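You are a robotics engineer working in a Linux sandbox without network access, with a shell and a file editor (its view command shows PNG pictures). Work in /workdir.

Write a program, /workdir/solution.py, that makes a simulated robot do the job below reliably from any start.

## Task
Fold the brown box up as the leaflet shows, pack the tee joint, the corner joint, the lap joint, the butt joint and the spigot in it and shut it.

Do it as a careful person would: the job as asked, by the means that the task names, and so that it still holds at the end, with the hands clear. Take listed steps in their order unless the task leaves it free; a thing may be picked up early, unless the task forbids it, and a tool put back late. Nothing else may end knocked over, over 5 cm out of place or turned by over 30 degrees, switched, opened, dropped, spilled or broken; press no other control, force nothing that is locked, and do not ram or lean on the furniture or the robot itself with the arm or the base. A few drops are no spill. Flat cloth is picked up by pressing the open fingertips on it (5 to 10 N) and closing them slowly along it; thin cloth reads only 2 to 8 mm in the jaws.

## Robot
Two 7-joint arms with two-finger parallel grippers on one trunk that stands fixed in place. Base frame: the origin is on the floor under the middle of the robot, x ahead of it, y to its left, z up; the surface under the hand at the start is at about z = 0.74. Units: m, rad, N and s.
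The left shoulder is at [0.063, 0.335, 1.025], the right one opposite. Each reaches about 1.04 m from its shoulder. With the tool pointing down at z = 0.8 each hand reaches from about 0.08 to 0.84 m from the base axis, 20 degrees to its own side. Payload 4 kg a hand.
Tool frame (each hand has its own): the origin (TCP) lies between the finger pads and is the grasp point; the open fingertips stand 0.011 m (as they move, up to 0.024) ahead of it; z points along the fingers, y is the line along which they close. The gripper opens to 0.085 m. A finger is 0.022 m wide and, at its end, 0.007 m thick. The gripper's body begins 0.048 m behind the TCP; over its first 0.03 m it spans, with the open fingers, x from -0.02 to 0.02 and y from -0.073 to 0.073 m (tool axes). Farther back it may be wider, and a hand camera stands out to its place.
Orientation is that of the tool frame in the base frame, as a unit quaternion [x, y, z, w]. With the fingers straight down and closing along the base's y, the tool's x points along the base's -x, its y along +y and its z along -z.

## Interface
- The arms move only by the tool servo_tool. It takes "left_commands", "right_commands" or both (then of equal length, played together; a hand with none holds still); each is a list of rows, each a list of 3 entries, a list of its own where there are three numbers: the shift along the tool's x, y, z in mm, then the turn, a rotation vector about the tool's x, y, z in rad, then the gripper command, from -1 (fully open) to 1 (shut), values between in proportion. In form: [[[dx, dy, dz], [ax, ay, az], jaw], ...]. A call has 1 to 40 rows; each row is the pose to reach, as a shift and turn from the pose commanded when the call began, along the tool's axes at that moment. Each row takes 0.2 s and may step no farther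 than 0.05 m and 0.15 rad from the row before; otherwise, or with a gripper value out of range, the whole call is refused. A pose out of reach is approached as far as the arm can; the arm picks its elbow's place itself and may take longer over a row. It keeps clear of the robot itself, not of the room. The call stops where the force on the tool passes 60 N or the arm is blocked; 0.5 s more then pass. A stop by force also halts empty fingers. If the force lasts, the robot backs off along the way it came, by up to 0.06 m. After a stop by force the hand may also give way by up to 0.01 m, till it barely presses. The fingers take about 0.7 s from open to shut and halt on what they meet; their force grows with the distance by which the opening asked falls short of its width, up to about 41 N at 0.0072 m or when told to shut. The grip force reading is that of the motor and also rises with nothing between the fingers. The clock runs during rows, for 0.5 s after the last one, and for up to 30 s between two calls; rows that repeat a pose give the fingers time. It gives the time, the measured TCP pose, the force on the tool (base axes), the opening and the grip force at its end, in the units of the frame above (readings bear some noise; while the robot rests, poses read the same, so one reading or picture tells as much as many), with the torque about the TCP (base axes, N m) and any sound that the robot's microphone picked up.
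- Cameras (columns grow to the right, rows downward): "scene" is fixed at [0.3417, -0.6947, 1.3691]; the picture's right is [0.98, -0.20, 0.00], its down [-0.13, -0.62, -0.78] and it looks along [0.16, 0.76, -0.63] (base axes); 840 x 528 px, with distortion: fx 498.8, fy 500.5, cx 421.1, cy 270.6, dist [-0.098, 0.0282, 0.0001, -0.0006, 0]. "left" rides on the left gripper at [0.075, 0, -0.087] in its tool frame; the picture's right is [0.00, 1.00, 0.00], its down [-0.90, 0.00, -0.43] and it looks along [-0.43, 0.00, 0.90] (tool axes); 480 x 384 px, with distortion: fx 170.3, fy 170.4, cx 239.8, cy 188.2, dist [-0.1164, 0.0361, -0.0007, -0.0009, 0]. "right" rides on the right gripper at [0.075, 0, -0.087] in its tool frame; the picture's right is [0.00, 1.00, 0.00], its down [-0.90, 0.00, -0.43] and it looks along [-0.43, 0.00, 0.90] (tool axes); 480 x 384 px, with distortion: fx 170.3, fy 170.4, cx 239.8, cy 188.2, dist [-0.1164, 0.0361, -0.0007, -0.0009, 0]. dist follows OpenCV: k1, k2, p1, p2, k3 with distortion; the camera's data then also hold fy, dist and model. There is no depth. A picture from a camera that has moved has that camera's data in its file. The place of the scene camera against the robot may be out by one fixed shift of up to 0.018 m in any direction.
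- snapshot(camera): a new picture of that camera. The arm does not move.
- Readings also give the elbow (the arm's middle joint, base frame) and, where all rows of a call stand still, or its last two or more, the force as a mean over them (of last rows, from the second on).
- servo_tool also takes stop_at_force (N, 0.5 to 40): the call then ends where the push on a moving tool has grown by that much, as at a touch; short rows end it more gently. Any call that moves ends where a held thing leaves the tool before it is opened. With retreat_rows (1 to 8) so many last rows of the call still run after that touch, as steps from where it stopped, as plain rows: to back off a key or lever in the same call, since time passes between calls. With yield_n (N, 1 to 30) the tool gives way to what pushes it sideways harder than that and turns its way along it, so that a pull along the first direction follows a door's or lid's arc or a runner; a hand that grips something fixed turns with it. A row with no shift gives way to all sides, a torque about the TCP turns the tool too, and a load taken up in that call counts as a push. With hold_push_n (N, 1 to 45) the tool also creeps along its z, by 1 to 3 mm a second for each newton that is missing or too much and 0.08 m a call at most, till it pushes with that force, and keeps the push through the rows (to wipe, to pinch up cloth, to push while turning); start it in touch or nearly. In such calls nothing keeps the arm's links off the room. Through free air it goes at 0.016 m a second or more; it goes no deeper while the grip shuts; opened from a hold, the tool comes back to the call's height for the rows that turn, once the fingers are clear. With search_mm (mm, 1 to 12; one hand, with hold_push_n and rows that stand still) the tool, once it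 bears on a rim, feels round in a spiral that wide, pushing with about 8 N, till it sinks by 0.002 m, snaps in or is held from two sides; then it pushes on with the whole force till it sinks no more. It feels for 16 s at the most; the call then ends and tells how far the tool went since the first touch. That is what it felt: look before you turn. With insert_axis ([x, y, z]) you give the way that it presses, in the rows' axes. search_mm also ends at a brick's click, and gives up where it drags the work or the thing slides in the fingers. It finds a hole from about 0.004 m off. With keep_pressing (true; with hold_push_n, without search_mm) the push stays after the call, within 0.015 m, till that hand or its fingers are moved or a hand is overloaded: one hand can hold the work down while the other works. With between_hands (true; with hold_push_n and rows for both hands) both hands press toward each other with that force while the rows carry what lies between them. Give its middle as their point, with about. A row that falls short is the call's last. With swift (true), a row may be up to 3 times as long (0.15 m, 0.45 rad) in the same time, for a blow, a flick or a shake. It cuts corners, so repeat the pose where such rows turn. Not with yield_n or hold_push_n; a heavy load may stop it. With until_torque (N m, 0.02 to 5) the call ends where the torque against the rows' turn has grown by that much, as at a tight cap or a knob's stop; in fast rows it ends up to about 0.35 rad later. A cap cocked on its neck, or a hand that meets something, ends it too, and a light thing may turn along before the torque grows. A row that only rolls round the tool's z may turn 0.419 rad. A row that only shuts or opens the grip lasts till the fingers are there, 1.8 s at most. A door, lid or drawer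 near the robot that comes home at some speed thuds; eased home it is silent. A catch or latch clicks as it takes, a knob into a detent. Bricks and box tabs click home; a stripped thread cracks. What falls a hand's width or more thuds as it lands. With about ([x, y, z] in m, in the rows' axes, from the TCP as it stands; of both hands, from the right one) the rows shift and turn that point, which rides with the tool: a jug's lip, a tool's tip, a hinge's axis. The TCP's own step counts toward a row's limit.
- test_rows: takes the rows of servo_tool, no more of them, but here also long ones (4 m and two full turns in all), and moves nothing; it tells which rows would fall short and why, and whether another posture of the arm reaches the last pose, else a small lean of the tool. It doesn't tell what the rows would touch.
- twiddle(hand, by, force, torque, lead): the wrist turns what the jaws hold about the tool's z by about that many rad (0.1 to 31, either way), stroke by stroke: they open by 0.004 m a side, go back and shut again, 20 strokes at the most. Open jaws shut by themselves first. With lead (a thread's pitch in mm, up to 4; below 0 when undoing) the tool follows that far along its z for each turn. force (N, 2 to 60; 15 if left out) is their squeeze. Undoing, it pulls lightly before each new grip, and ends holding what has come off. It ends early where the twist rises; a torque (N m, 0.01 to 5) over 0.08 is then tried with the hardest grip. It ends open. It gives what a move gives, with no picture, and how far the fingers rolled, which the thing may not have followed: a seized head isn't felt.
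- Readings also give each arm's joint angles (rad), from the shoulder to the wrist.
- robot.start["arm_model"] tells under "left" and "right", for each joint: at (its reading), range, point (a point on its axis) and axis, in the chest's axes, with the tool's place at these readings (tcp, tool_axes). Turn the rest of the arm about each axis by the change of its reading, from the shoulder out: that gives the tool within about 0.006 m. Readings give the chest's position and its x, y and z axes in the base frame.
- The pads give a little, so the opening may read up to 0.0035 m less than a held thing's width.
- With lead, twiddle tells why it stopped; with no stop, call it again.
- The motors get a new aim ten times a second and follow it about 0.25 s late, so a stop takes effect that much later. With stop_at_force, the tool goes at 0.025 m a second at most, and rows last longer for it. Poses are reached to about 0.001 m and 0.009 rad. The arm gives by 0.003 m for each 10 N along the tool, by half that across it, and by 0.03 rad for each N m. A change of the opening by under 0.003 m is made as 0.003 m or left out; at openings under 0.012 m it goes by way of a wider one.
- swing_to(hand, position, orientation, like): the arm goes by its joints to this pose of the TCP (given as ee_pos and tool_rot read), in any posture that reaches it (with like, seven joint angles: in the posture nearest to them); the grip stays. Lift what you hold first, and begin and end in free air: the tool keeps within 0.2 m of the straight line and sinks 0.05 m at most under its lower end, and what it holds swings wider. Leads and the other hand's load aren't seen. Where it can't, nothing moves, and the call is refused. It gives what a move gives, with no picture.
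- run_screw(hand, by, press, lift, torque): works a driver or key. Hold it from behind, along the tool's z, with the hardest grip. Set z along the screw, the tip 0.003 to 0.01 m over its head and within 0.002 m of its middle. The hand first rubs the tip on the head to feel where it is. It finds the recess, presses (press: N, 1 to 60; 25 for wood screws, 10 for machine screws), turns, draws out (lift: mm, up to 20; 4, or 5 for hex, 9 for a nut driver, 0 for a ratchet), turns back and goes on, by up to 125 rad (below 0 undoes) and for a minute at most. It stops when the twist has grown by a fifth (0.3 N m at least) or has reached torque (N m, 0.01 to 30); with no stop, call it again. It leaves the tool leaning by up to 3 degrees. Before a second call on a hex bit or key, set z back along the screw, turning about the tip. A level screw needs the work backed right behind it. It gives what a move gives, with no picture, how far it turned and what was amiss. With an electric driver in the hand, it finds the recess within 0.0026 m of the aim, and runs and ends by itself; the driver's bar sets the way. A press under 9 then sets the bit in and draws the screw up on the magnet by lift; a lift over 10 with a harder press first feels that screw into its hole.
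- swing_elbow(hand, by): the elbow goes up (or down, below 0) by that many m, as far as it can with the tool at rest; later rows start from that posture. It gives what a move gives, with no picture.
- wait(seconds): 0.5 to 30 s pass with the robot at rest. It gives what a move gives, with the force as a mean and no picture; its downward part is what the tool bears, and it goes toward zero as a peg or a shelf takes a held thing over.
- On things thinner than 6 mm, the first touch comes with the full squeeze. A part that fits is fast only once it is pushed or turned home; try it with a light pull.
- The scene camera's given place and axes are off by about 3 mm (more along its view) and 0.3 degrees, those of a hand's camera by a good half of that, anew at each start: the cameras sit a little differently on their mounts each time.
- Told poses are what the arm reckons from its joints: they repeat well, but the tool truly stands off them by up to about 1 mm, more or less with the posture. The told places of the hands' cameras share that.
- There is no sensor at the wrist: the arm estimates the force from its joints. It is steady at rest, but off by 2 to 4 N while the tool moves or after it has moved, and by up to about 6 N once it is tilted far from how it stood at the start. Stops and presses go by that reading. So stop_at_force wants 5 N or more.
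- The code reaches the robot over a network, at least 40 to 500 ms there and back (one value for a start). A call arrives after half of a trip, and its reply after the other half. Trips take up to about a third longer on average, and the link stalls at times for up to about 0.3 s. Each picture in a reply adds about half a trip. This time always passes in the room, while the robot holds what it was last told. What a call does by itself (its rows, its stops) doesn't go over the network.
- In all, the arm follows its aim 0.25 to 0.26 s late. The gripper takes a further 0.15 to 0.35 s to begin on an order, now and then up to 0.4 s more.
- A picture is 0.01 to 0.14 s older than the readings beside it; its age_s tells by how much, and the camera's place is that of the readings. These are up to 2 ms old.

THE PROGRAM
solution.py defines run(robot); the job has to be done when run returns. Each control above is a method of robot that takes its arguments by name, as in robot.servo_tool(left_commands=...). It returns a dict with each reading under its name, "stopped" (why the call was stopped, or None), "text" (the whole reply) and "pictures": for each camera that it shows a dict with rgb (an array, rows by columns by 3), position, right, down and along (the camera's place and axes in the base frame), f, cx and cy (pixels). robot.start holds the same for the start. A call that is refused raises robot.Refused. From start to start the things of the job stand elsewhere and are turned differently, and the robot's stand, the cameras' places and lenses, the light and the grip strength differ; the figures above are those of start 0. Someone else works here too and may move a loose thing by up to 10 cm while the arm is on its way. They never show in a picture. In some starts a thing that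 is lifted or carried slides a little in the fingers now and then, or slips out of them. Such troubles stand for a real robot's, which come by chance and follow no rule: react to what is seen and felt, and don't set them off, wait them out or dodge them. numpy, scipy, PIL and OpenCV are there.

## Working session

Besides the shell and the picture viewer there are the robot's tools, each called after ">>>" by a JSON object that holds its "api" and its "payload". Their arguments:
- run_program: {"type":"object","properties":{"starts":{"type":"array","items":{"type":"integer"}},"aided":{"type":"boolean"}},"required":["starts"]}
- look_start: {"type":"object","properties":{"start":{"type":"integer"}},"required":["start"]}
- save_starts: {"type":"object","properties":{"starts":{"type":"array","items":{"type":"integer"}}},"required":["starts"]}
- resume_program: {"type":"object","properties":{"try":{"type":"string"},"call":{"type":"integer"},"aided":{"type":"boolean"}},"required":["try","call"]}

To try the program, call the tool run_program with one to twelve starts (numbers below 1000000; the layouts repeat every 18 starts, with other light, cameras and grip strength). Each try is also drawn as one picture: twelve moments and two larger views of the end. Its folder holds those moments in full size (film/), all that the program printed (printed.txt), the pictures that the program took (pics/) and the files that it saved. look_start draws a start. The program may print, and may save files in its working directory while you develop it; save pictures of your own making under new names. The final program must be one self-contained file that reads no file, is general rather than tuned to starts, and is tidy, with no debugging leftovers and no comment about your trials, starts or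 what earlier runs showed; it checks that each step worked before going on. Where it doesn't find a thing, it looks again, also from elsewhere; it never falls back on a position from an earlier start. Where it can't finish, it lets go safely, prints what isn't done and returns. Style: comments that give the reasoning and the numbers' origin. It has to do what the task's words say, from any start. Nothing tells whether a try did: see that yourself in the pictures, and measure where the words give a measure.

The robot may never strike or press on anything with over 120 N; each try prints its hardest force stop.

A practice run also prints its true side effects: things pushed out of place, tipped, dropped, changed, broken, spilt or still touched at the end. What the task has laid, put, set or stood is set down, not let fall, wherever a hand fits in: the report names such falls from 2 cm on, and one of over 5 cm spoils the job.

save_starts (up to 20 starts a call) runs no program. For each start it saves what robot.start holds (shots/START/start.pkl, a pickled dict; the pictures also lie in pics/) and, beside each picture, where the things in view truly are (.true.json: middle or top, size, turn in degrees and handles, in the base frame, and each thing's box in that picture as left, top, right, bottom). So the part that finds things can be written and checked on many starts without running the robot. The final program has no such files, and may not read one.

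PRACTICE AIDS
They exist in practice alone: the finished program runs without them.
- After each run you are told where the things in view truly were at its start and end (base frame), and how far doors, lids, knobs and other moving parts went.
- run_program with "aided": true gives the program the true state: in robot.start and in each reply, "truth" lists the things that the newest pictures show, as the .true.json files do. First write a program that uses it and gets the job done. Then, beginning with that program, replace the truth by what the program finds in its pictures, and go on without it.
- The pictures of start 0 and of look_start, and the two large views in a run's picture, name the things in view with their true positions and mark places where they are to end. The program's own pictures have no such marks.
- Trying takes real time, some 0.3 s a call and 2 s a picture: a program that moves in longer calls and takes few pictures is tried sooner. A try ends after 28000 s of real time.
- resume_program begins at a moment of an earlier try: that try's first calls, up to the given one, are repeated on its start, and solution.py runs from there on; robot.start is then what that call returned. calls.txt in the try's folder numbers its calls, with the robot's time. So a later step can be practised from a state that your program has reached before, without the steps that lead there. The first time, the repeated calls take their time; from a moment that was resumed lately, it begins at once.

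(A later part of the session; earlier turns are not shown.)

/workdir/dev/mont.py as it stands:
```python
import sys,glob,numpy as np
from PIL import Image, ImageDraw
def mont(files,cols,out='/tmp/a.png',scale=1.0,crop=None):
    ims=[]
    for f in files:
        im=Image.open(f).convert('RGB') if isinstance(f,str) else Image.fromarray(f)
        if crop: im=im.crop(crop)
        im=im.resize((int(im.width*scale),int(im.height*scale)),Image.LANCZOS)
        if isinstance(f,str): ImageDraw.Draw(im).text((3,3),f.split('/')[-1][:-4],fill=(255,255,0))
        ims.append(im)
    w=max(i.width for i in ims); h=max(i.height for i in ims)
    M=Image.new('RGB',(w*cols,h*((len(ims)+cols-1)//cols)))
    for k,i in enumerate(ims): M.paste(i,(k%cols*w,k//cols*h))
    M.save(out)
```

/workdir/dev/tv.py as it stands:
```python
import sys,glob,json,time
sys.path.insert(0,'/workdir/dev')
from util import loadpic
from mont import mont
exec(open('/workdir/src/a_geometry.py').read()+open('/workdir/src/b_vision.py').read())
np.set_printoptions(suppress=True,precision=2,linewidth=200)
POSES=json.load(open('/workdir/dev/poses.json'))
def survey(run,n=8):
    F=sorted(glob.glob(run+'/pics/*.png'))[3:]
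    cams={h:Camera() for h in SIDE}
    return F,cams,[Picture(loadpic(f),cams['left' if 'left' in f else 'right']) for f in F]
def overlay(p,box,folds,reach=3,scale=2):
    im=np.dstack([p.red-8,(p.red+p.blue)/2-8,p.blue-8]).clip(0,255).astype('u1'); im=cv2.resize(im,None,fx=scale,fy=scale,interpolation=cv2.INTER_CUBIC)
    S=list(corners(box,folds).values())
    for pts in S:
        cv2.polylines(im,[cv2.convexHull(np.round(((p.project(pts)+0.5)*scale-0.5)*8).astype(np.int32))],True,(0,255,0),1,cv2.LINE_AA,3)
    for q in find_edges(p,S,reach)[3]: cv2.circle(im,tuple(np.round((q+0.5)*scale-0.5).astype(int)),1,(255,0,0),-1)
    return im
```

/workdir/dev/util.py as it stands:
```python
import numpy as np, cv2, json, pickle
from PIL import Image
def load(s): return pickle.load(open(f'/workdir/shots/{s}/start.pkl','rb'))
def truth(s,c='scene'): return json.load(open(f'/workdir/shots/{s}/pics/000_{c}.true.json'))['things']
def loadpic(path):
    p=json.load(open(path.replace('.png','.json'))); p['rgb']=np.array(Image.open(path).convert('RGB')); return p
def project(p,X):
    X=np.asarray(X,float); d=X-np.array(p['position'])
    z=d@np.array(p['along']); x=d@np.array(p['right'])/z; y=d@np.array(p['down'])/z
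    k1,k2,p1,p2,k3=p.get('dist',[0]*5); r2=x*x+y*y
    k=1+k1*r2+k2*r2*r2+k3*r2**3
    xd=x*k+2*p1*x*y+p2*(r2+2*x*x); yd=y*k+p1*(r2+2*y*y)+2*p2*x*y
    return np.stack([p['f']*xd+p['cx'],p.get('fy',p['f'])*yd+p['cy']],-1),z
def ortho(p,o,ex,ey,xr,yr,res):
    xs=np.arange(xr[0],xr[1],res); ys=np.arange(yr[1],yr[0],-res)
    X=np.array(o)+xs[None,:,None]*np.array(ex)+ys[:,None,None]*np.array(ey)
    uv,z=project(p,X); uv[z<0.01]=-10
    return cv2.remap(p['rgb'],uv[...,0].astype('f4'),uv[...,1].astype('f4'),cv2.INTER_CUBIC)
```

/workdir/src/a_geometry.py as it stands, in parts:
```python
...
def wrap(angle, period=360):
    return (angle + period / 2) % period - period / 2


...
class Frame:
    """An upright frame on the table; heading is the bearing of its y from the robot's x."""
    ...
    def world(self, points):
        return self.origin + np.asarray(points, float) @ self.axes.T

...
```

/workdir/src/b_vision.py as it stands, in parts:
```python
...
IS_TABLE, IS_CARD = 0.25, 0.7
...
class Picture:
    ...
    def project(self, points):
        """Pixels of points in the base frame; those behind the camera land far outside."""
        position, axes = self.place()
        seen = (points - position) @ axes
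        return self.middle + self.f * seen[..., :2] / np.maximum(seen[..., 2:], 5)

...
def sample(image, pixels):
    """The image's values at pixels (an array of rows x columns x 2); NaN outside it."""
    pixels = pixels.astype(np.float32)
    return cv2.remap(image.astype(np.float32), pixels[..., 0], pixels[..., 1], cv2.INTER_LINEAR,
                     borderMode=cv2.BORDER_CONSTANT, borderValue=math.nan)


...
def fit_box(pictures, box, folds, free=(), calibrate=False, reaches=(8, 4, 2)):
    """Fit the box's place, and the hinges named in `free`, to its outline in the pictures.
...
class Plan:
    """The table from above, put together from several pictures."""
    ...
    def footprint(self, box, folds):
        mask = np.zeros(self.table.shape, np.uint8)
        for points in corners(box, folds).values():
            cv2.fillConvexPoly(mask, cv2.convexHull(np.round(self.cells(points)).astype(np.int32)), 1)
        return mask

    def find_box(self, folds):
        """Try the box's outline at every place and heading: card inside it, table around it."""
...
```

```bash
cd /workdir; cat dev/e11.py; for r in 026 031 032 033; do echo "== $r"; tail -n 22 runs/${r}_start0/solution.py | grep -v '^def front_up' | sed -n '/^def run/,$p' | cut -c1-330; cut -c1-170 runs/${r}_start0/printed.txt; done
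```

```text
def run(robot):
    g=Rig(robot)
    h='right'; o='left'; B=Frame(449,-1,-3)
    g.cmd[o][6]=16
    def W(w): return jaw(g.cmd[o],w)
    g.go({o:[W(0)]*5}); g.tell(o,0,B)
    g.go({h:[down(g.cmd[h],10)]},step=3); g.tell(h,'top',B); g.truth(0,o)
    for w in (6,9,10,11,12.5):
        g.go({o:[W(w)]*7}); g.tell(o,w,B); g.truth(w,o)
    g.tell(h,'top',B)
    g.go({h:[down(g.cmd[h],-70)]}); g.truth('off top',o)
    g.go({o:[W(30)]*4}); g.truth('free','left')
== 026
def run(robot):
    g=Rig(robot); B=Frame(451,0,0)
    if not inner(g,B): return
    front(g,B); roll(g,B)
push r err [  0.6 -12.3  -0.8] F [ -2.9 -19.9   5.6] w 42.3 
lifted r err [ 0.5 -8.5  1.9] F [  0.2 -13.4   8.4] w 42.0 
hold l err [ 5.1  8.1 18.2] F [ 5.4  3.9 38.1] w 0.0 
gap t=159 [0.451, 0.001, 0.741] -90.0  iw=10 wt=3 ls=92 lbe=89 lfe=89 rfe=89 rbe=92 rs=92
125 r err [-0.3 -0.9  0.8] F [-0.3  1.7 -0.2] w 39.9 
top t=163 [0.451, 0.001, 0.741] -90.0  iw=71 wt=16 ls=92 fw=10 lbe=89 rfe=89 lfe=89 rbe=92 rs=92
pinched r err [ 0.2 -5.1  2.6] F [-0.8 -6.8  5. ] w 3.3 
raised r err [-0.5 -3.3  5.8] F [ 0.6 -3.6 11.3] w 3.3 
raised t=169 [0.451, 0.001, 0.741] -90.0  iw=33 wt=10 ls=92 lbe=89 fw=78 lfe=89 rfe=89 rs=92 rbe=92
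let go t=171 [0.451, 0.001, 0.741] -90.0  ls=92 lbe=89 iw=44 lfe=89 wt=9 fw=37 rfe=89 rbe=92 rs=92
horiz r err [-0.7 -0.3  2.7] F [-2.1 -0.5  3.1] w 0.0 
horiz t=177 [0.451, 0.001, 0.741] -90.0  iw=86 rfe=90 ls=92 wt=19 lbe=89 rs=92 fw=90 lfe=90 rbe=92
straddle l err [-0.1 -0.7 -0.3] F [-0.2 -1.7  0.7] w 85.2 
straddle t=180 [0.451, 0.001, 0.741] -90.0  lfe=90 ls=92 iw=86 rfe=90 wt=19 fw=90 rs=92 lbe=89 rbe=92
== 031
def run(robot):
    g=Rig(robot)
    h='right'; o='left'; B=Frame(449,-1,-3)
    g.cmd[o][6]=16
    def W(w): return jaw(g.cmd[o],w)
    g.go({h:[down(g.cmd[h],8)]},step=3); g.tell(h,'top',B); g.truth('top',o)
    g.wait(5); g.truth('dwell',o)
    for w in (13,10,16,0,16,0):
        g.go({o:[W(w)]*5}); g.tell(o,w,B); g.tell(h,'top',B); g.truth(w,o)
    g.go({h:[down(g.cmd[h],-70)]}); g.truth('off top',o)
    g.go({o:[W(30)]*4}); g.truth('free','left')
top r err [-0.   0.1  7.9] F [ 3.5 -0.3 43.8] w 0.0 
top t=196 [0.449, -0.001, 0.741] -93.0  lfe=90 rfe=90 iw=98 wt=74 fw=89 ls=92 rs=92 rbe=92 lbe=88
dwell t=202 [0.449, 0.0, 0.741] -93.0  lfe=90 rfe=90 iw=98 wt=74 fw=89 ls=92 rs=92 rbe=92 lbe=88
13 l err [-0.4  0.2  0. ] F [ 3.1 -1.1 -0.6] w 15.6 
top r err [-0.4  0.2  7.9] F [ 2.9 -0.2 43.8] w 0.0 
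13 t=204 [0.449, 0.0, 0.741] -93.0  lfe=90 rfe=90 iw=98 wt=74 fw=89 ls=92 rs=92 rbe=92 lbe=88
10 l err [-0.4  0.1  0.1] F [ 3.1 -0.9 -0.5] w 15.3 
top r err [-0.5  0.3  7.9] F [ 2.7 -0.2 43.8] w 0.0 
10 t=206 [0.449, 0.0, 0.741] -93.0  rfe=90 iw=99 wt=73 fw=89 ls=92 rs=92 rbe=92 lbe=88
16 l err [-0.7  0.1  0. ] F [-0.4 -1.1  0.7] w 15.9 
top r err [-0.5  0.3  7.9] F [ 2.6 -0.1 43.4] w 0.0 
16 t=208 [0.449, 0.0, 0.741] -93.0  lfe=90 rfe=90 iw=98 wt=74 fw=89 ls=92 rs=92 rbe=92 lbe=88
0 l err [-0.5 -2.   0.2] F [-1.  -2.4  1.5] w 9.9 
top r err [-0.9  1.   8.1] F [ 3.   0.8 43.5] w 0.0 
0 t=210 [0.449, 0.0, 0.742] -93.0  lfe=90 rfe=90 iw=110 wt=71 fw=90 ls=92 rs=92 rbe=92 lbe=88
16 l err [-1.  -0.1 -0.2] F [-0.6 -0.9  1.7] w 16.5 
top r err [-0.8  0.9  8.2] F [ 2.8  0.3 43.8] w 0.0 
16 t=212 [0.449, 0.0, 0.741] -93.0  lfe=90 rfe=90 iw=108 wt=70 fw=90 ls=92 rs=92 rbe=92 lbe=88
0 l err [-0.6 -2.4  0.2] F [ 0.3 -4.2  1.7] w 9.6 
top r err [-1.   1.1  8.2] F [ 2.6  0.7 43.4] w 0.0 
0 t=214 [0.449, 0.0, 0.741] -93.0  lfe=90 rfe=90 iw=110 wt=70 fw=90 ls=92 rs=92 rbe=92 lbe=88
off top t=216 [0.455, 0.003, 0.742] -90.0  lfe=90 iw=110 wt=70 fw=90 ls=92 rfe=90 rs=92 lbe=88 rbe=92
free t=218 [0.452, 0.004, 0.741] -90.0  iw=101 wt=58 fw=88 ls=92 rfe=90 rs=92 lbe=88 rbe=92
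== 032
def run(robot):
    g=Rig(robot)
    h='right'; o='left'; B=Frame(449,-1,-3)
    g.cmd[o][6]=16
    def W(w): return jaw(g.cmd[o],w)
    g.go({o:[W(0)]*5}); g.tell(o,0,B); g.truth(0,o)
    for k in range(3):
        g.go({o:[down(g.cmd[o],7)]},step=2); g.tell(o,'down',B); g.tell(h,'top',B); g.truth('down',o)
    g.go({o:[down(g.cmd[o],-12)]},step=4)
    g.go({h:[down(g.cmd[h],-70)]}); g.truth('off top',o)
    g.go({o:[W(30)]*4}); g.truth('free','left')
0 l err [-0.3 -2.5  0.4] F [-0.9 -6.4  1.9] w 9.6 
0 t=196 [0.449, -0.001, 0.742] -93.0  lfe=90 iw=110 wt=70 fw=90 ls=92 rs=92 rbe=92 lbe=88
down l err [-0.4 -2.5  7.4] F [-3.8 -8.9 14.2] w 9.6 
top r err [-0.   0.6  0.4] F [ 0.7  4.1 27.4] w 0.0 
down t=198 [0.449, 0.0, 0.742] -93.0  lfe=90 iw=110 wt=70 fw=90 ls=92 rs=92 rbe=92 lbe=88
down l err [-0.3 -2.4 14.3] F [ -5.9 -11.7  28.9] w 9.6 
top r err [-0.   0.6  0.4] F [ 0.7  4.4 27.1] w 0.0 
down t=200 [0.449, -0.001, 0.742] -93.0  lfe=90 iw=110 wt=70 fw=90 ls=92 rs=92 rbe=92 lbe=88
down l err [-0.2 -2.3 20.9] F [ -8.3 -15.4  44.3] w 9.6 
top r err [0.1 0.7 0.3] F [ 0.7  4.8 26.6] w 0.0 
down t=201 [0.449, -0.001, 0.742] -93.0  lfe=90 iw=109 wt=71 fw=90 ls=92 rs=92 rbe=92 lbe=88
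off top t=204 [0.452, 0.001, 0.741] -91.0  lfe=90 iw=110 wt=70 fw=90 ls=92 rs=92 lbe=88 rbe=92
free t=206 [0.45, 0.002, 0.741] -90.0  iw=102 wt=55 fw=88 ls=92 rs=92 lbe=88 rbe=92
== 033
def run(robot):
    g=Rig(robot)
    h='right'; o='left'; B=Frame(449,-1,-3)
    g.cmd[o][6]=16
    def W(w): return jaw(g.cmd[o],w)
    g.go({o:[W(0)]*5}); g.tell(o,0,B)
    g.go({h:[down(g.cmd[h],10)]},step=3); g.tell(h,'top',B); g.truth(0,o)
    for w in (6,9,10,11,12.5):
        g.go({o:[W(w)]*7}); g.tell(o,w,B); g.truth(w,o)
    g.tell(h,'top',B)
    g.go({h:[down(g.cmd[h],-70)]}); g.truth('off top',o)
    g.go({o:[W(30)]*4}); g.truth('free','left')
0 l err [-0.3 -2.5  0.4] F [-1.2 -6.2  1.1] w 9.6 g 41 
top r err [-0.1  0.7 10.3] F [ 4.8  0.6 47.3] w 0.0 g 32 
0 t=198 [0.449, 0.0, 0.741] -93.0  lfe=90 iw=110.1 wt=70.0 fw=90.0 ls=92 rs=92 rbe=92 lbe=88
6 l err [-0.5 -2.4  0.4] F [-2.1 -2.7  0.1] w 9.6 g 14 
6 t=200 [0.449, 0.0, 0.741] -93.0  lfe=90 iw=109.1 wt=71.0 fw=89.9 ls=92 rs=92 rbe=92 lbe=88
EXTRA {'heard': 'click, click'}
TEXT heard: click, click
9 l err [-0.2 -2.1  0.2] F [-0.4 -1.3  0.1] w 18.3 g 0 
9 t=204 [0.449, 0.0, 0.742] -93.0  wt=94.6 fw=89.9 iw=85.9 ls=92 rs=92 rbe=92 lbe=88
10 l err [-0.3 -2.6  0.1] F [-0.  -3.3  0.5] w 9.9 g 3 
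10 t=206 [0.449, 0.0, 0.742] -93.0  lfe=90 wt=94.6 fw=89.8 iw=85.9 rs=92 ls=92 rbe=92 lbe=88
11 l err [-0.6 -2.7 -0.2] F [-0.5  0.4  0.5] w 11.1 g 0 
11 t=209 [0.449, 0.0, 0.742] -93.0  lfe=90 wt=95.0 fw=89.6 iw=85.5 ls=92 rs=92 rbe=92 lbe=88
12.5 l err [-0.6 -2.7 -0.1] F [-0.5  0.3  0.5] w 11.1 g 0 
12.5 t=211 [0.449, 0.0, 0.742] -93.0  lfe=90 wt=95.0 fw=89.6 iw=85.5 ls=92 rs=92 rbe=92 lbe=88
top r err [-0.3  1.4  7.5] F [ 3.4  1.9 42.3] w 0.0 g 33 
off top t=212 [0.446, -0.003, 0.742] -95.0  lfe=90 wt=93.4 fw=89.5 iw=85.8 ls=92 rs=92 lbe=88 rbe=92
free t=214 [0.446, -0.003, 0.742] -95.0  lfe=90 wt=93.4 fw=89.4 iw=85.8 ls=92 rs=92 lbe=88 rbe=92
```

```bash
cd /workdir; for r in 022 034 046; do echo "== $r"; cut -c1-150 runs/${r}_start0/printed.txt | head -32; done; head -5 runs/051_start19/calls.txt
```

```text
== 022
push r err [12.1  0.5  0.6] F [17.8  1.1  6.8] w 42.3 
lifted r err [10.6  0.3  0.8] F [16.6  1.6  6.7] w 42.0 
hold l err [-0.2 -1.7 16.2] F [-5.3 -8.1 37.3] w 0.0 
162 r err [ 3.4 -0.   8.5] F [ 6.7 -3.  20. ] w 41.1 
rest t=80 [0.449, 0.0, 0.741] -90.0  rs=92 rbe=-33 rfe=-33
push l err [-12.3  -0.7   1.4] F [-19.2  -1.4   8.1] w 42.3 
lifted l err [-11.3  -0.7   0.5] F [-18.6  -1.9   4.7] w 42.0 
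hold r err [ 0.3  0.1 15.4] F [ 6.5 -7.1 31. ] w 0.0 
162 l err [-4.  -1.   8.6] F [-10.3  -4.7  21.1] w 41.7 
rest t=108 [0.45, 0.0, 0.741] -90.0  rs=92 ls=93 lfe=-34 lbe=-34 rbe=-33 rfe=-33
ear l err [-0.  -1.2 -0.1] F [ 3.3 -0.8 -1. ] w 0.0 
ear l err [ 0.1 -2.1 -0.6] F [ 3.9 -0.4  0.9] w 0.0 
ear r err [-0.1 -1.1 -0.4] F [-0.2  1.1  0. ] w 0.0 
ear r err [-0.1 -1.  -0.8] F [-2.8  0.9  0.2] w 0.0 
ears t=146 [0.451, 0.0, 0.742] -90.0  ls=92 rs=92 rfe=89 rbe=92 lbe=89 lfe=89
push r err [-0.  -8.3 -0.1] F [ -1.1 -11.5   4. ] w 41.1 
lifted r err [-0.4 -0.7  0.2] F [-1.1  1.1  0.4] w 39.9 
hold l err [ 0.1 -0.  15.1] F [-4.3 -7.  30.5] w 0.0 
up r err [-0.2 -1.3  0.3] F [-0.8  0.1 -0.5] w 39.9 
pinched r err [-0.2 -0.8  0.2] F [0.9 1.6 1.7] w 0.0 
swing r err [-0.2 -1.5  0.6] F [-0.8  3.1 -0.4] w 0.0 
swung t=165 [0.452, 0.0, 0.741] -90.0  lbe=89 rfe=89 ls=92 lfe=89 rbe=92 rs=92
let go t=169 [0.452, 0.0, 0.741] -90.0  lbe=89 ls=92 rbe=92 lfe=89 rfe=89 rs=92
horiz r err [ 0.2  0.1 -0.1] F [0.6 0.9 0.9] w 0.0 
horiz t=174 [0.452, 0.0, 0.741] -90.0  rfe=89 lbe=89 rs=92 ls=92 rbe=92 lfe=89
straddle l err [-0.6 -0.2 -0.6] F [ 1.2 -1.4  0.7] w 84.9 
straddle t=177 [0.452, -0.001, 0.741] -90.0  lfe=89 ls=92 rfe=89 rs=92 lbe=89 rbe=92
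down r err [ 0.2 -1.1 -0.5] F [-1.5  2.5 -0.9] w 0.0 
back l err [-0.8 -0.7 -0.7] F [ 1.2 -1.9  0.2] w 84.9 
down t=180 [0.452, -0.001, 0.741] -90.0  rfe=89 lfe=89 ls=92 rs=92 lbe=89 rbe=92
14 l err [-0.8 -0.4 -0.3] F [-0.5  0.5  1.1] w 14.1 
14 t=183 [0.452, -0.001, 0.741] -90.0  lfe=89 rfe=89 rs=92 ls=92 rbe=92 lbe=89
== 034
pinch l err [ 0.   0.4 -0.4] F [ 1.  -1.2  1.4] w 9.6 g 41 
slid t=225 [0.385, 0.0, 0.742] -90.0  wt=91.2 iw=87.9 fw=89.4 lfe=90 rs=92 ls=92 rbe=92 lbe=88
{'name': 'brown box', 'centre': [0.385, 0.0, 0.742], 'size': [0.203, 0.143, 0.003], 'yaw': -90.0, 'tilt': 0, 'foot_top_z': [0.74, 0.743]}
push r err [ 0.9 11.9  6.1] F [-4.3 23.4  2.1] w 42.3 g 10 
lifted r err [0.8 6.5 6.6] F [-0.6 12.8  6.5] w 41.1 g 6 
hold l err [ 5.4  2.4 19.2] F [-2.1 -7.4 32.8] w 0.0 g 31 
gap t=235 [0.384, 0.0, 0.742] -90.0  lidflap=21 lbe=88 rbe=92 ls=92 rs=92
168 r err [0.5 5.2 8.9] F [-0.2  8.4  8.9] w 39.9 g 1 
top t=239 [0.384, 0.0, 0.742] -90.0  lidflap=143 lbe=88 rbe=92 ls=92 rs=92 iw=88.0
rest t=252 [0.384, 0.0, 0.742] -90.0  lidflap=86 lbe=88 rbe=92 ls=92 rs=92
push r err [12.   1.3  0.9] F [13.1 -0.2  4. ] w 41.7 g 7 
lifted r err [10.7  1.4  0. ] F [12.2  0.8  4.2] w 41.7 g 7 
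hold l err [ 0.8  5.6 17.1] F [-3.  -0.9 27.3] w 0.0 g 31 
gap t=262 [0.384, 0.0, 0.742] -90.0  rlidwing=14 lidflap=86 lbe=88 rbe=92 rs=92 ls=92 iw=88.0
170 r err [0.6 0.1 2. ] F [0.  1.7 4. ] w 39.9 g 0 
top t=266 [0.384, 0.0, 0.742] -90.0  rlidwing=164 lidflap=86 lbe=88 rbe=92 ls=92 rs=92 iw=88.0 lfe=90
rest t=277 [0.384, 0.0, 0.742] -90.0  lidflap=86 rlidwing=98 lbe=88 rbe=92 ls=92 rs=92 iw=88.0 lfe=90
push l err [-9.7  0.8  1.5] F [-15.2  -4.1   8. ] w 42.0 g 8 
lifted l err [-9.7  0.7 -1.5] F [-13.7  -0.7   2.7] w 41.7 g 7 
hold r err [ 1.1  5.7 16.3] F [ 3.9 -0.9 24.7] w 0.0 g 31 
gap t=286 [0.384, 0.0, 0.742] -90.0  llidwing=11 rlidwing=98 lidflap=86 rbe=92 lbe=88 ls=92 rs=92 iw=88.1
170 l err [ 1.4 -0.2  1. ] F [-1.8 -2.7  3.8] w 39.9 g 0 
top t=291 [0.384, 0.0, 0.742] -90.0  llidwing=168 rlidwing=98 lidflap=86 lbe=88 rbe=92 ls=92 rs=92 iw=88.1 wt=91.1
rest t=303 [0.384, 0.0, 0.742] -90.0  rlidwing=98 llidwing=100 lidflap=86 rbe=92 lbe=88 ls=92 rs=92 iw=88.1
end t=304 [0.384, 0.0, 0.742] -90.0  llidwing=100 rlidwing=98 lidflap=86 rbe=92 lbe=88 ls=92 rs=92 wt=91.1
== 046
top r err [0.7 2.3 1. ] F [-0.4  6.   0. ] w 40.5 g 2 
top t=238 [0.384, 0.0, 0.742] -90.0  lidflap=106 lbe=88 rbe=92 ls=92 rs=92
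rest t=240 [0.384, 0.0, 0.742] -90.0  lidflap=53 lbe=88 rbe=92 ls=92 rs=92
push r err [12.   1.8  0.7] F [15.3  0.1  5.8] w 42.0 g 8 
lifted r err [10.5  1.9  0.5] F [13.7  0.7  3.3] w 41.7 g 6 
hold l err [ 0.6  6.5 17.2] F [-4.7 -1.9 27.7] w 0.0 g 31 
158 r err [0.1 1.  2.1] F [-0.3  1.4  5.2] w 39.9 g 0 
rest t=264 [0.384, 0.0, 0.742] -90.0  rlidwing=94 lidflap=53 lbe=88 rbe=92 ls=92 rs=92
push l err [-9.6  1.7  1.6] F [-16.3  -3.9   8.7] w 42.0 g 8 
lifted l err [-9.5  1.9 -0.8] F [-12.7  -3.    2.6] w 41.7 g 7 
hold r err [ 0.9  6.2 16.2] F [ 3.9 -1.2 25.1] w 0.0 g 31 
158 l err [1.7 0.4 1. ] F [-1.8 -1.4  6.4] w 39.9 g 1 
rest t=288 [0.384, 0.0, 0.742] -90.0  rlidwing=94 llidwing=96 lidflap=53 rbe=92 lbe=88 ls=92 rs=92
pinch r err [ 0.3  1.1 -0.5] F [-1.3  2.2 -0.2] w 3.3 g 36 [ 0.1  1.3 -0.8  0.8  0.6  1.6  2.4]
pinch l err [-0.1  0.8  2.2] F [-0.2 -0.4  8.7] w 9.6 g 40 [-0.6  1.1 -1.1  2.5 -0.8 -0.3 -0.8]
45 r err [4.8 4.5 0.9] F [ 3.5  8.9 -2. ] w 2.7 g 36 [ 0.1  0.8 -0.8  1.7  0.9  0.9  1.8]
45 t=304 [0.38, -0.001, 0.746] -92.0 2 rlidwing=94 ls=92 wt=90.6 iw=90.0 fw=90.5 lid=-10 rbe=92 lidflap=53 bw=42.0
92 r err [4.  4.8 5.8] F [ 5.4  6.7 11. ] w 2.7 g 35 [ 0.7  0.6 -0.5  2.3  1.7  1.   0.4]
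92 t=308 [0.379, -0.001, 0.741] -92.0  rlidwing=94 ls=92 wt=89.6 iw=91.0 fw=90.4 lid=-7 rbe=92 rs=92 lidflap=53 lfe=90
rest t=324 [0.383, 0.001, 0.742] -90.0  lfe=90 ls=92 wt=89.4 iw=91.1 fw=90.0 rlidwing=94 lidflap=53 lbe=89 bw=43.5
1 5.2 s swing_to
2 16.8 s swing_to
3 20.0 s servo_tool
4 20.2 s snapshot
5 20.5 s snapshot
```

```bash
cd /workdir; for r in 027 028 029 030; do echo "== $r"; tail -n 22 runs/${r}_start0/solution.py | sed -n '/^def run/,$p' | cut -c1-230; cut -c1-130 runs/${r}_start0/printed.txt; done
```

```text
== 027
def run(robot):
    g=Rig(robot); B=Frame(451,0,0)
    h='right'; o='left'
    Q=lambda y,z,l=0: B.pose(h,(52,y,z),90,(6,l))
    def S(yp,z,w): return B.pose(o,(-56,yp,z),90,(0,0),w,(0,-w/2))
    g.cmd[o][6]=85
    for q in ([Q(-35,40,3),Q(-37,35,5)],[Q(-40,29,8),Q(-43,24,10)],[Q(-47,20,12),Q(-52,17,15)],[Q(-57,15,15),Q(-62,14,15)]):
        g.go({h:q},step=4); g.tell(h,'down',B); g.tell(o,'back',B); g.truth('down',o)
        if g.force(h)[2]>45 or g.last['stopped']: return
    g.go({o:[S(-73.5,20,w) for w in (70,55,42,32,24,18,14,14)]},step=8); g.tell(o,'14',B); g.truth('14',o)
    g.go({o:[B.pose(o,(-56,-68.4,20),90)]*5}); g.tell(o,'shut',B); g.truth('shut',o)
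    g.go({h:[Q(-35,30,10),Q(-35,62),Q(-67,62),Q(-67,54),Q(-67,42)]},step=10); g.tell(h,'top',B); g.truth('top',o)
    g.go({h:[Q(-67,100)],o:[B.pose(o,(-56,-68.4,20),90,w=30)]*4}); g.truth('free','left')
    if g.width(o)>28: g.go({o:[B.pose(o,(-56,-68.4,100),90,w=30)]})
    g.truth('end','left','right')
down r err [-0.1  1.3  0.7] F [-0.1  0.7  4.2] w 0.0 
back l err [-0.  -0.2  0.3] F [ 0.3 -2.1  0.2] w 85.2 
down t=182 [0.451, 0.001, 0.741] -90.0  lfe=90 rfe=90 ls=92 iw=105 wt=21 rs=92 fw=90 lbe=89 rbe=92
down r err [-0.1  1.1  0.1] F [-1.7  4.1  3. ] w 0.0 
back l err [0.  0.  0.2] F [ 0.1 -1.9  0.5] w 85.2 
down t=184 [0.451, 0.0, 0.741] -90.0  lfe=90 rfe=90 ls=92 iw=125 rs=92 wt=21 fw=88 lbe=89 rbe=92
down r err [0.2 1.9 0.3] F [-0.6  3.6  4.1] w 0.0 
back l err [0.3 0.2 0.1] F [ 1.1 -0.5  1.1] w 85.2 
down t=185 [0.448, -0.002, 0.741] -93.0  rfe=90 lfe=90 ls=92 iw=135 rs=92 wt=19 fw=90 lbe=89 rbe=92
down r err [0.5 2.6 0. ] F [0.3 4.4 4. ] w 0.0 
back l err [0.  0.  0.1] F [ 0.5 -1.6  0.4] w 85.2 
down t=187 [0.443, -0.008, 0.741] -98.0  lfe=90 rfe=90 ls=92 iw=136 rs=92 wt=19 fw=90 lbe=89 rbe=92
14 l err [ 0.5 -1.5  0.2] F [ 1.5 -3.1  1.2] w 18.3 
14 t=190 [0.442, -0.005, 0.742] -95.0  lfe=90 rfe=90 wt=31 iw=133 fw=91 rs=92 ls=92 rbe=92 lbe=89
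shut l err [ 0.4 -2.3  0.3] F [ 1.5 -3.7  4. ] w 11.1 
shut t=192 [0.446, -0.001, 0.743] -92.0 1 lfe=90 rfe=90 wt=50 iw=126 fw=91 rs=92 ls=92 rbe=92 lbe=89
top r err [-0.6  0.2 11.1] F [ 3.6 -2.1 27.7] w 0.0 
top t=196 [0.451, 0.002, 0.742] -90.0  lfe=90 wt=58 rfe=90 iw=122 fw=91 ls=92 rs=92 lbe=89 rbe=92
free t=198 [0.449, 0.002, 0.742] -90.0  lfe=90 wt=42 iw=112 fw=88 ls=92 rfe=90 rs=92 lbe=89 rbe=92
end t=199 [0.46, 0.003, 0.742] -90.0  iw=79 wt=29 rfe=89 lfe=89 fw=52 rs=92 ls=92 rbe=92 lbe=88
== 028
def run(robot):
    g=Rig(robot); B=Frame(451,0,0)
    h='right'; o='left'
    Q=lambda y,z,l=0,x=52: B.pose(h,(x,y,z),90,(6,l))
    def S(yp,z,w): return B.pose(o,(-56,yp,z),90,(0,0),w,(0,-w/2))
    g.cmd[o][6]=85
    g.go({h:[Q(-35,40,3),Q(-37,35,5),Q(-40,29,8),Q(-42,25,10)]},step=6)
    g.go({o:[S(-73.5,14,w) for w in (70,55,42,32,24,18,14,11,11)]},step=8); g.tell(o,'11',B); g.truth('11',o)
    g.go({h:[Q(-35,30,10),Q(-35,62),Q(-67,62),Q(-67,54),Q(-67,42)]},step=10); g.tell(h,'top',B); g.truth('top',o)
    g.go({h:[Q(-67,34)]},step=4); g.tell(h,'top',B); g.truth('top',o)
    g.go({o:[B.pose(o,(-56,-68.4,14),90)]*5}); g.tell(o,'shut',B); g.truth('shut',o); print(g.last['text'])
    g.go({o:[S(-73.5,14,16)]*4}); g.tell(o,'16',B); g.truth('16',o)
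    g.go({o:[B.pose(o,(-56,-68.4,14),90)]*5}); g.tell(o,'shut',B); g.truth('shut',o)
    g.go({h:[Q(-67,100)]}); g.truth('off top',o)
    g.go({o:[S(-73.5,14,30)]*4}); g.truth('free','left')
    g.go({o:[S(-73.5,100,30)]})
    g.truth('end','left','right')
11 l err [-0.4  0.3  0.1] F [ 1.4 -0.7 -0.3] w 14.4 
11 t=186 [0.45, 0.001, 0.753] -90.0 1 rfe=90 iw=128 fw=91 rs=92 wt=45 ls=92 rbe=92 lbe=89 bw=-2
top r err [-0.2  1.9  8.8] F [ 2.4  1.1 20.1] w 0.0 
top t=189 [0.446, 0.001, 0.747] -92.0 3 rfe=90 iw=124 fw=91 wt=50 ls=92 rs=92 rbe=92 lbe=89
top r err [-0.7  2.4 16.3] F [ 3.9 -2.  36.8] w 0.0 
top t=190 [0.446, 0.001, 0.746] -92.0 2 rfe=90 iw=124 fw=91 wt=51 ls=92 rs=92 rbe=92 lbe=89
shut l err [-2.  -2.4 -4.3] F [ -3.4  -3.3 -10.7] w 9.6 
shut t=192 [0.447, 0.001, 0.746] -92.0 2 lfe=90 rfe=90 fw=91 iw=121 wt=58 ls=92 rs=92 rbe=92 lbe=88
time_s: 192.5
left_ee_pos: [0.3802, 0.058, 0.7735]
left_tool_rot: [0.714, 0.7, -0.001, -0.002]
left_contact_force: [-3.3, 3.4, -10.7]
left_mean force: [-3.34, 3.26, -10.97]
left_ft_torque: [0.05, 0.07, -0.47]
left_gripper_width: 0.0096
left_grasp_force: 35.3
left_joint angles: [0.792, 0.674, 0.134, 1.939, -0.164, 0.543, -2.098]
left_elbow: [0.2479, 0.1458, 1.3527]
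right_ee_pos: [0.3876, -0.0538, 0.8134]
right_tool_rot: [-0.705, 0.707, 0.037, 0.039]
right_contact_force: [-0.1, -3.5, 35.2]
right_mean force: [-0.33, -3.51, 35.24]
right_ft_torque: [-0.37, 0.56, 0.23]
right_gripper_width: 0.0
right_grasp_force: 32.5
right_joint angles: [0.661, 0.571, 0.035, 1.962, -0.199, 0.552, -2.039]
right_elbow: [0.243, -0.1951, 1.3789]
left joints allow a turn about the tool's z of: [6.283, -1.745]
chest position: [-0.0004, 0.0002, 1.0248]
chest axes: [[1.0, 0.0, 0.0004], [0.0, 1.0, 0.0], [-0.0004, 0.0, 1.0]]
16 l err [ 0.6 -0.4  0.2] F [ 0.9 -3.3 -2.3] w 15.6 
16 t=194 [0.449, -0.001, 0.742] -93.0  lfe=90 rfe=90 iw=98 wt=73 fw=89 ls=92 rs=92 rbe=92 lbe=88
shut l err [ 0.3 -0.5  0.5] F [ 0.5 -3.   1.9] w 9.9 
shut t=196 [0.448, 0.0, 0.742] -93.0  lfe=90 rfe=90 iw=110 wt=70 fw=90 ls=92 rs=92 rbe=92 lbe=88
off top t=197 [0.452, 0.003, 0.742] -91.0  lfe=90 iw=110 wt=70 fw=90 ls=92 rfe=90 rs=92 lbe=88 rbe=92
free t=199 [0.457, 0.003, 0.742] -90.0  iw=102 fw=88 wt=54 ls=92 rfe=90 rs=92 lbe=88 rbe=92
end t=200 [0.47, 0.01, 0.741] -89.0  iw=72 wt=38 rfe=89 lfe=89 fw=52 ls=92 rs=92 lbe=88 rbe=92
== 029
def run(robot):
    g=Rig(robot); B=Frame(455,3,2)
    h='right'; o='left'
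    Q=lambda y,z,l=0,x=52: B.pose(h,(x,y,z),90,(6,l))
    def S(yp,z,w): return B.pose(o,(-56,yp,z),90,(0,0),w,(0,-w/2))
    g.go({h:[jaw(up(g.cmd[h],120),0),Q(-140,100),Q(-140,20)]})
    g.go({h:[Q(-115,22),Q(-95,36),Q(-80,40),Q(-77,52),Q(-66,56),Q(-50,53),Q(-38,48),Q(-34,44)]},step=10); g.tell(h,'horiz',B); g.truth('horiz',h)
    g.go({o:[up(holder(B,o,(-20,35)),95),S(-96,72,85),S(-96,50,85),S(-96,20,85),S(-80,20,85),S(-73.5,20,85)]},step=25); g.tell(o,'straddle',B); g.truth('straddle',o)
    g.go({h:[Q(-35,40,3),Q(-37,35,5),Q(-40,29,8),Q(-42,25,10)]},step=6); g.tell(h,'down',B); g.truth('down',o)
    g.go({h:[Q(-44,20,12),Q(-47,16,12)]},step=6); g.tell(h,'down',B); g.truth('down',o)
    g.go({o:[S(-73.5,z,w) for z,w in ((20,70),(20,55),(18,42),(14,32),(10,24),(8,18),(8,14),(8,11),(8,11))]},step=8); g.tell(o,'11',B); g.truth('11',o)
    g.go({h:[Q(-35,30,10),Q(-35,62),Q(-67,62),Q(-67,54),Q(-67,42)]},step=10); g.tell(h,'top',B); g.truth('top',o)
    g.go({o:[B.pose(o,(-56,-68.4,8),90)]*5}); g.tell(o,'shut',B); g.truth('shut',o)
    g.go({h:[Q(-67,100)]})
    g.go({o:[S(-73.5,14,30)]*4}); g.truth('free','left')
    g.go({o:[S(-73.5,100,30)]})
    g.truth('end','left','right')
horiz r err [-0.7  9.1  4. ] F [-0.2  0.8  0.5] w 0.0 
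horiz t=188 [0.459, 0.001, 0.741] -86.0  rfe=89 lbe=89 iw=3 rs=91 rbe=92 ls=91 fw=44 wt=92 lfe=89
straddle l err [ -1.5  -4.8 -11.6] F [-3.2  1.4  9. ] w 85.2 
straddle t=192 [0.447, 0.004, 0.743] -86.0 1 lfe=94 ls=91 rs=91 rfe=88 fw=1 lbe=89 iw=4 rbe=92 wt=115 bw=-2
down r err [-0.2  9.3  5.2] F [-1.3  2.  -0.3] w 0.0 
down t=193 [0.447, 0.004, 0.743] -86.0 1 lfe=94 ls=91 rs=91 rfe=88 fw=1 rbe=92 lbe=89 iw=4 wt=115 bw=-2
down r err [-1.2  9.8  4.1] F [-2.1  2.3  1. ] w 0.0 
down t=195 [0.447, 0.004, 0.743] -86.0 1 lfe=94 rfe=88 ls=91 rs=91 fw=1 lbe=89 rbe=92 iw=4 wt=115 bw=-2
11 l err [-2.   2.5 -4.8] F [-5.5 10.5 25.5] w 11.1 
11 t=198 [0.447, 0.004, 0.742] -86.0  lfe=107 rfe=88 rs=91 ls=91 iw=5 wt=124 rbe=92 lbe=89
top r err [-0.6  9.7  3.9] F [-1.4  1.9  0.6] w 0.0 
top t=202 [0.447, 0.004, 0.742] -86.0  lfe=107 rfe=88 ls=91 iw=5 rs=91 wt=124 lbe=89 rbe=92
shut l err [-1.  -4.6 -3.2] F [-5.8  1.4 29.2] w 6.9 
shut t=204 [0.447, 0.004, 0.742] -86.0  lfe=98 rfe=88 iw=5 fw=-2 ls=90 rs=91 wt=120 rbe=92 lbe=89
free t=207 [0.446, 0.004, 0.742] -86.0  lfe=103 ls=90 iw=5 wt=120 rfe=88 lbe=89 rs=91 rbe=92
end t=208 [0.446, 0.004, 0.742] -86.0  lfe=89 iw=3 rfe=88 ls=90 fw=12 wt=91 rs=91 lbe=89 rbe=92
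== 030
def run(robot):
    g=Rig(robot); B=Frame(455,3,2)
    h='right'; o='left'
    Q=lambda y,z,l=0,x=52: B.pose(h,(x,y,z),90,(6,l))
    def S(yp,z,w): return B.pose(o,(-56,yp,z),90,(0,0),w,(0,-w/2))
    g.go({h:[jaw(up(g.cmd[h],120),0),Q(-140,100)]}); g.tell(h,'free',B); g.sync(h)
    g.go({h:[Q(-140,20)]}); g.tell(h,'free',B)
    g.go({h:[Q(-115,22),Q(-95,36),Q(-80,40),Q(-77,50),Q(-68,54),Q(-58,52),Q(-50,46),Q(-46,38),Q(-44,33)]},step=10); g.tell(h,'hooked',B); g.truth('hooked',h)
    g.go({o:[up(holder(B,o,(-20,35)),105),S(-96,85,85)]}); g.tell(o,'free',B); g.sync(o)
    g.go({o:[S(-96,50,85),S(-96,10,85),S(-80,10,85),S(-73.5,10,85)]},step=25); g.tell(o,'straddle',B); g.truth('straddle',o)
    g.go({h:[Q(-44,26,6),Q(-45,21,10)]},step=6); g.tell(h,'down',B); g.truth('down',o)
    g.go({o:[S(-73.5,10,w) for w in (70,55,42,34,28,28,28)]},step=8); g.tell(o,'28',B); g.truth('28',o)
    g.go({h:[Q(-35,30,10),Q(-35,62),Q(-67,62),Q(-67,54),Q(-67,44)]},step=10); g.tell(h,'top',B); g.truth('top',o)
    g.go({o:[S(-73.5,10,w) for w in (22,17,13,13,13)]},step=8); g.tell(o,'13',B); g.truth('13',o)
    g.go({o:[B.pose(o,(-56,-68.4,10),90)]*5}); g.tell(o,'shut',B); g.truth('shut',o)
    g.go({h:[Q(-67,100)]})
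    g.go({o:[B.pose(o,(-56,-68.4,10),90,w=30)]*4}); g.truth('free','left')
    g.go({o:[B.pose(o,(-56,-68.4,100),90,w=30)]})
    g.truth('end','left','right')
free r err [0.1 8.1 2.2] F [-1.4  1.9  0. ] w 0.0 
free r err [ 0.1 -0.4 -0.1] F [ 0.1  2.9 -0.3] w 0.0 
hooked r err [-2.2 -5.1 16.5] F [  2.6 -15.1  36.7] w 0.0 
hooked t=189 [0.456, 0.002, 0.741] -87.0  rfe=100 iw=27 wt=86 lbe=89 fw=69 rs=91 rbe=92 ls=92 lfe=100
free l err [ -0.2  -9.5 -16.8] F [-0.1 -0.5  1.9] w 85.2 
straddle l err [-1.2 -3.9 -0.9] F [-2.8 -8.4  2.6] w 85.5 
straddle t=193 [0.462, -0.001, 0.741] -91.0  lfe=111 rfe=112 iw=30 ls=92 wt=83 fw=73 rs=92 lbe=89 rbe=92
down r err [-2.   4.  26.8] F [ 3.2 -5.1 52.8] w 0.0 
down t=194 [0.462, -0.001, 0.741] -91.0  lfe=112 rfe=112 iw=29 ls=92 wt=83 fw=73 rs=92 lbe=89 rbe=92
28 l err [-1.3  2.8 -7.6] F [  1.4   6.  -11.9] w 56.7 
28 t=197 [0.457, 0.003, 0.742] -88.0 1 lfe=112 rfe=112 iw=29 fw=74 wt=83 ls=92 rs=92 rbe=92 lbe=89
top r err [-1.5  0.4  7.9] F [ 1.  -0.4 16.4] w 0.0 
top t=200 [0.463, 0.004, 0.746] -87.0 3 lfe=89 rfe=89 iw=23 wt=88 fw=66 ls=92 rs=92 lbe=89 rbe=92
13 l err [-1.   3.7 -3.2] F [-0.1  5.1 -5.7] w 56.1 
13 t=202 [0.46, 0.006, 0.747] -86.0 3 lfe=89 rfe=89 iw=20 wt=91 fw=66 ls=92 rs=92 lbe=89 rbe=92
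shut l err [-1.   4.3 -2.3] F [ 0.   5.8 -5.5] w 56.1 
shut t=204 [0.46, 0.006, 0.747] -86.0 3 lfe=89 rfe=89 iw=20 wt=91 fw=66 ls=92 rs=92 lbe=89 rbe=92
free t=208 [0.452, 0.004, 0.749] -87.0 3 lfe=89 fw=66 iw=20 wt=90 ls=92 rfe=89 rs=92 lbe=89 rbe=92
end t=209 [0.452, 0.026, 0.81] -85.0 21 lfe=89 iw=20 fw=57 wt=93 rfe=89 ls=92 rs=92 lbe=88 rbe=92 bw=2
```

```bash
cd /workdir/src; cat >> b_vision.py <<'EOF'

    def find_samples(self, box, folds):
        """The middles of the sample-sized patches that are neither table nor card."""
        own = self.footprint(box, folds)
        steel = ~self.table & (cv2.dilate(np.uint8(self.card), np.ones((3, 3))) == 0)
        count, labels = cv2.connectedComponents(cv2.morphologyEx(np.uint8(steel), cv2.MORPH_OPEN, disc(5)))
        found = []
        for patch in (np.uint8(labels == k) for k in range(1, count)):
            around = cv2.dilate(patch, disc(11)) > cv2.dilate(patch, disc(5))
            area, middle = patch.sum() * self.CELL ** 2, self.points[patch > 0].mean(0)[:2]
            # Footprints run from 40 x 20 (fallen over) to 40 x 48; two may touch.
            if 500 < area < 4500 and (self.table | (own > 0))[around].mean() > 0.6 and middle[0] < 850:
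                found.append(middle)
        return found


def disc(size):
    return cv2.getStructuringElement(cv2.MORPH_ELLIPSE, (size, size))


class Sample:
    """A weld sample as it lies. Its seam runs along the x of `frame` and is `width` long."""

    def __init__(self, frame, width, length, tube):
        self.frame, self.width, self.length, self.tube = frame, width, length, tube


class Patch:
    """A square of one picture, rectified to 1 mm at the height of the samples' plates."""

    def __init__(self, picture, frame, half):
        self.frame, self.half = frame, half
        x, y = np.meshgrid(*[np.arange(-half, half + 1.0)] * 2)
        pixels = picture.project(frame.world(np.stack([x, y, np.full_like(x, 8)], -1)))
        warmth = cv2.GaussianBlur(np.nan_to_num(sample(picture.warmth(), pixels)), (0, 0), 1)
        self.light = np.nan_to_num(sample(np.log(picture.red + picture.blue), pixels))
        # Weld beads are as warm as card but narrower, and card's blurred rim passes for steel.
        card = cv2.morphologyEx(np.uint8(warmth > IS_CARD), cv2.MORPH_OPEN, disc(11))
        sheen = np.minimum(cv2.GaussianBlur(cv2.morphologyEx(warmth, cv2.MORPH_OPEN, np.ones((47, 47))), (0, 0), 8), 0.2)
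        steel = (warmth > (sheen + 0.42) / 2) & (card == 0)
        self.steel = cv2.morphologyEx(np.uint8(steel), cv2.MORPH_OPEN, disc(13))

    def samples(self):
        """Those that lie wholly in the square, nearest to its middle first."""
        found = []
        for outline in cv2.findContours(self.steel, cv2.RETR_EXTERNAL, cv2.CHAIN_APPROX_NONE)[0]:
            middle, sizes, angle = cv2.minAreaRect(outline)
            if outline.min() == 0 or outline.max() == 2 * self.half or cv2.contourArea(outline) < 450:
                continue
            # The seam shows as lines along one side of the rectangle; the spigot's is a ring.
            upright = cv2.warpAffine(self.light, cv2.getRotationMatrix2D(middle, angle, 1), self.light.shape)
            inside = cv2.getRectSubPix(upright, tuple(max(int(size) - 10, 5) for size in sizes), middle)
            along, across = (np.abs(np.gradient(inside, axis=axis)).mean() for axis in (1, 0))
            if along > across:
                along, across, sizes, angle = across, along, sizes[::-1], angle + 90
            x, y, _ = self.frame.world([*(np.array(middle) - self.half), 0])
            frame = Frame(x, y, self.frame.origin[2], self.frame.heading + angle)
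            found.append(Sample(frame, *sizes, tube=across < 1.3 * along and min(sizes) > 33))
            found[-1].ratio = across / along
        return sorted(found, key=lambda s: np.linalg.norm(s.frame.origin - self.frame.origin))
EOF
cd /workdir/dev; cat > t5.py <<'EOF'
from tv import *
V=[]
for s in (19,21,31,32):
    run='/workdir/runs/051_start%d'%s
    F,cams,A=survey(run); P=A[:8]; L=json.load(open(run+'/log.json'))
    plan=Plan(P,740); b=plan.find_box({}); b1,_,n=fit_box(P,b,{},calibrate=True); plan=Plan(P,740)
    print(s,[np.round(m) for m in plan.find_samples(b1,{})])
    V.append(np.dstack([plan.card*255,(~plan.table)*200,plan.coldest.clip(0,1)*255]).astype('u1')[::-1,::-1].copy())
    for p,(h,n,pos,rot) in list(zip(A,L['log']))[8:]:
        t=L['T'][n]; c=np.array(t['centre'])*1000
        S=Patch(p,Frame(c[0]+5,c[1]-4,740,0),60).samples()
        if not S: print('   ',n,'none'); continue
        q=S[0]; print('   %-12s'%n,(q.frame.origin-c)[:2],'ang %.0f'%wrap(q.frame.heading-90-t['yaw'],180),'size %.0f %.0f'%(q.width,q.length),q.tube,'%.2f'%q.ratio)
mont(V,2,scale=1.7)
EOF
python3 t5.py
```

```text
19 [array([ 416., -207.]), array([ 484., -176.]), array([496., 319.]), array([508., 435.]), array([700., 216.])]
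    tee joint none
   tee joint    [-3.98  1.43] ang 0 size 41 40 False 9.00
   corner joint [-0.31 -0.07] ang -0 size 41 34 False 3.91
   corner joint [-0.16  0.38] ang -1 size 42 30 False 1.77
   lap joint    [0.03 0.73] ang 0 size 43 51 False 3.20
   lap joint    [ 2.11 -0.06] ang -5 size 45 49 False 3.21
   butt joint   [1.1 0.2] ang 0 size 35 52 False 3.50
   butt joint   [2.33 0.29] ang -1 size 36 54 False 4.47
   spigot       [1.67 0.7 ] ang -90 size 37 37 True 1.01
   spigot       [-1.04  1.11] ang -89 size 37 38 True 1.03
21 [array([ 460., -314.]), array([ 492., -407.]), array([515., 184.]), array([642., 185.])]
   tee joint    [1.1  1.04] ang 0 size 43 39 False 4.30
   tee joint    [-1.1  -0.41] ang -0 size 43 40 False 4.83
   corner joint [ 0.  -0.5] ang 2 size 40 33 False 3.84
   corner joint [-2.5 -0.5] ang 2 size 41 33 False 5.25
   lap joint    [1.92 0.62] ang 2 size 43 50 False 1.68
   lap joint    [2.39 0.63] ang 1 size 44 55 False 2.41
   butt joint   [ 0.65 -0.63] ang -0 size 34 53 False 4.11
   butt joint   [ 2.67 -0.07] ang 0 size 36 54 False 2.45
   spigot       [ 0.3 -0.4] ang -0 size 37 37 True 1.03
   spigot       [-2.72  0.23] ang 89 size 38 38 True 1.11
31 [array([ 225., -181.]), array([322., 289.]), array([366., 399.]), array([ 408., -243.]), array([481., 290.])]
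   tee joint    [ 0.7 -0.6] ang 0 size 42 39 False 4.62
   tee joint    [-0.3 -1.1] ang 0 size 42 39 False 5.82
   corner joint [ 0.3 -0.9] ang -0 size 40 33 False 5.92
   corner joint [-0.52 -0.14] ang -0 size 42 33 False 3.73
   lap joint    [ 1.34 -0.14] ang 1 size 42 49 False 3.58
   lap joint    [2.16 0.15] ang -1 size 44 53 False 3.70
   butt joint   [1.25 0.25] ang 0 size 34 52 False 4.03
   butt joint   [3.37 0.78] ang 0 size 35 53 False 2.64
   spigot       [1.27 0.35] ang 89 size 37 37 True 1.02
   spigot       [-1.3   0.36] ang -0 size 38 37 True 1.05
32 [array([ 437., -250.]), array([451., 394.]), array([ 651., -378.]), array([674., 337.])]
   tee joint    [1.1  1.77] ang -0 size 43 39 False 5.40
   tee joint    [0.06 1.86] ang -0 size 42 39 False 6.82
   corner joint [ 0.49 -0.35] ang -0 size 41 33 False 5.44
   corner joint [-0.8  -1.07] ang 1 size 41 34 False 5.79
   lap joint    [-0.27  1.28] ang 0 size 43 50 False 3.54
   lap joint    [1.66 0.62] ang 1 size 48 49 True 1.28
   butt joint   [0.4  0.08] ang 0 size 35 53 False 4.43
   butt joint   [3.09 0.16] ang 0 size 36 55 False 4.06
   spigot       [ 1. -0.] ang 89 size 38 38 True 1.04
   spigot       [-2.04  0.28] ang -1 size 38 39 True 1.00
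```

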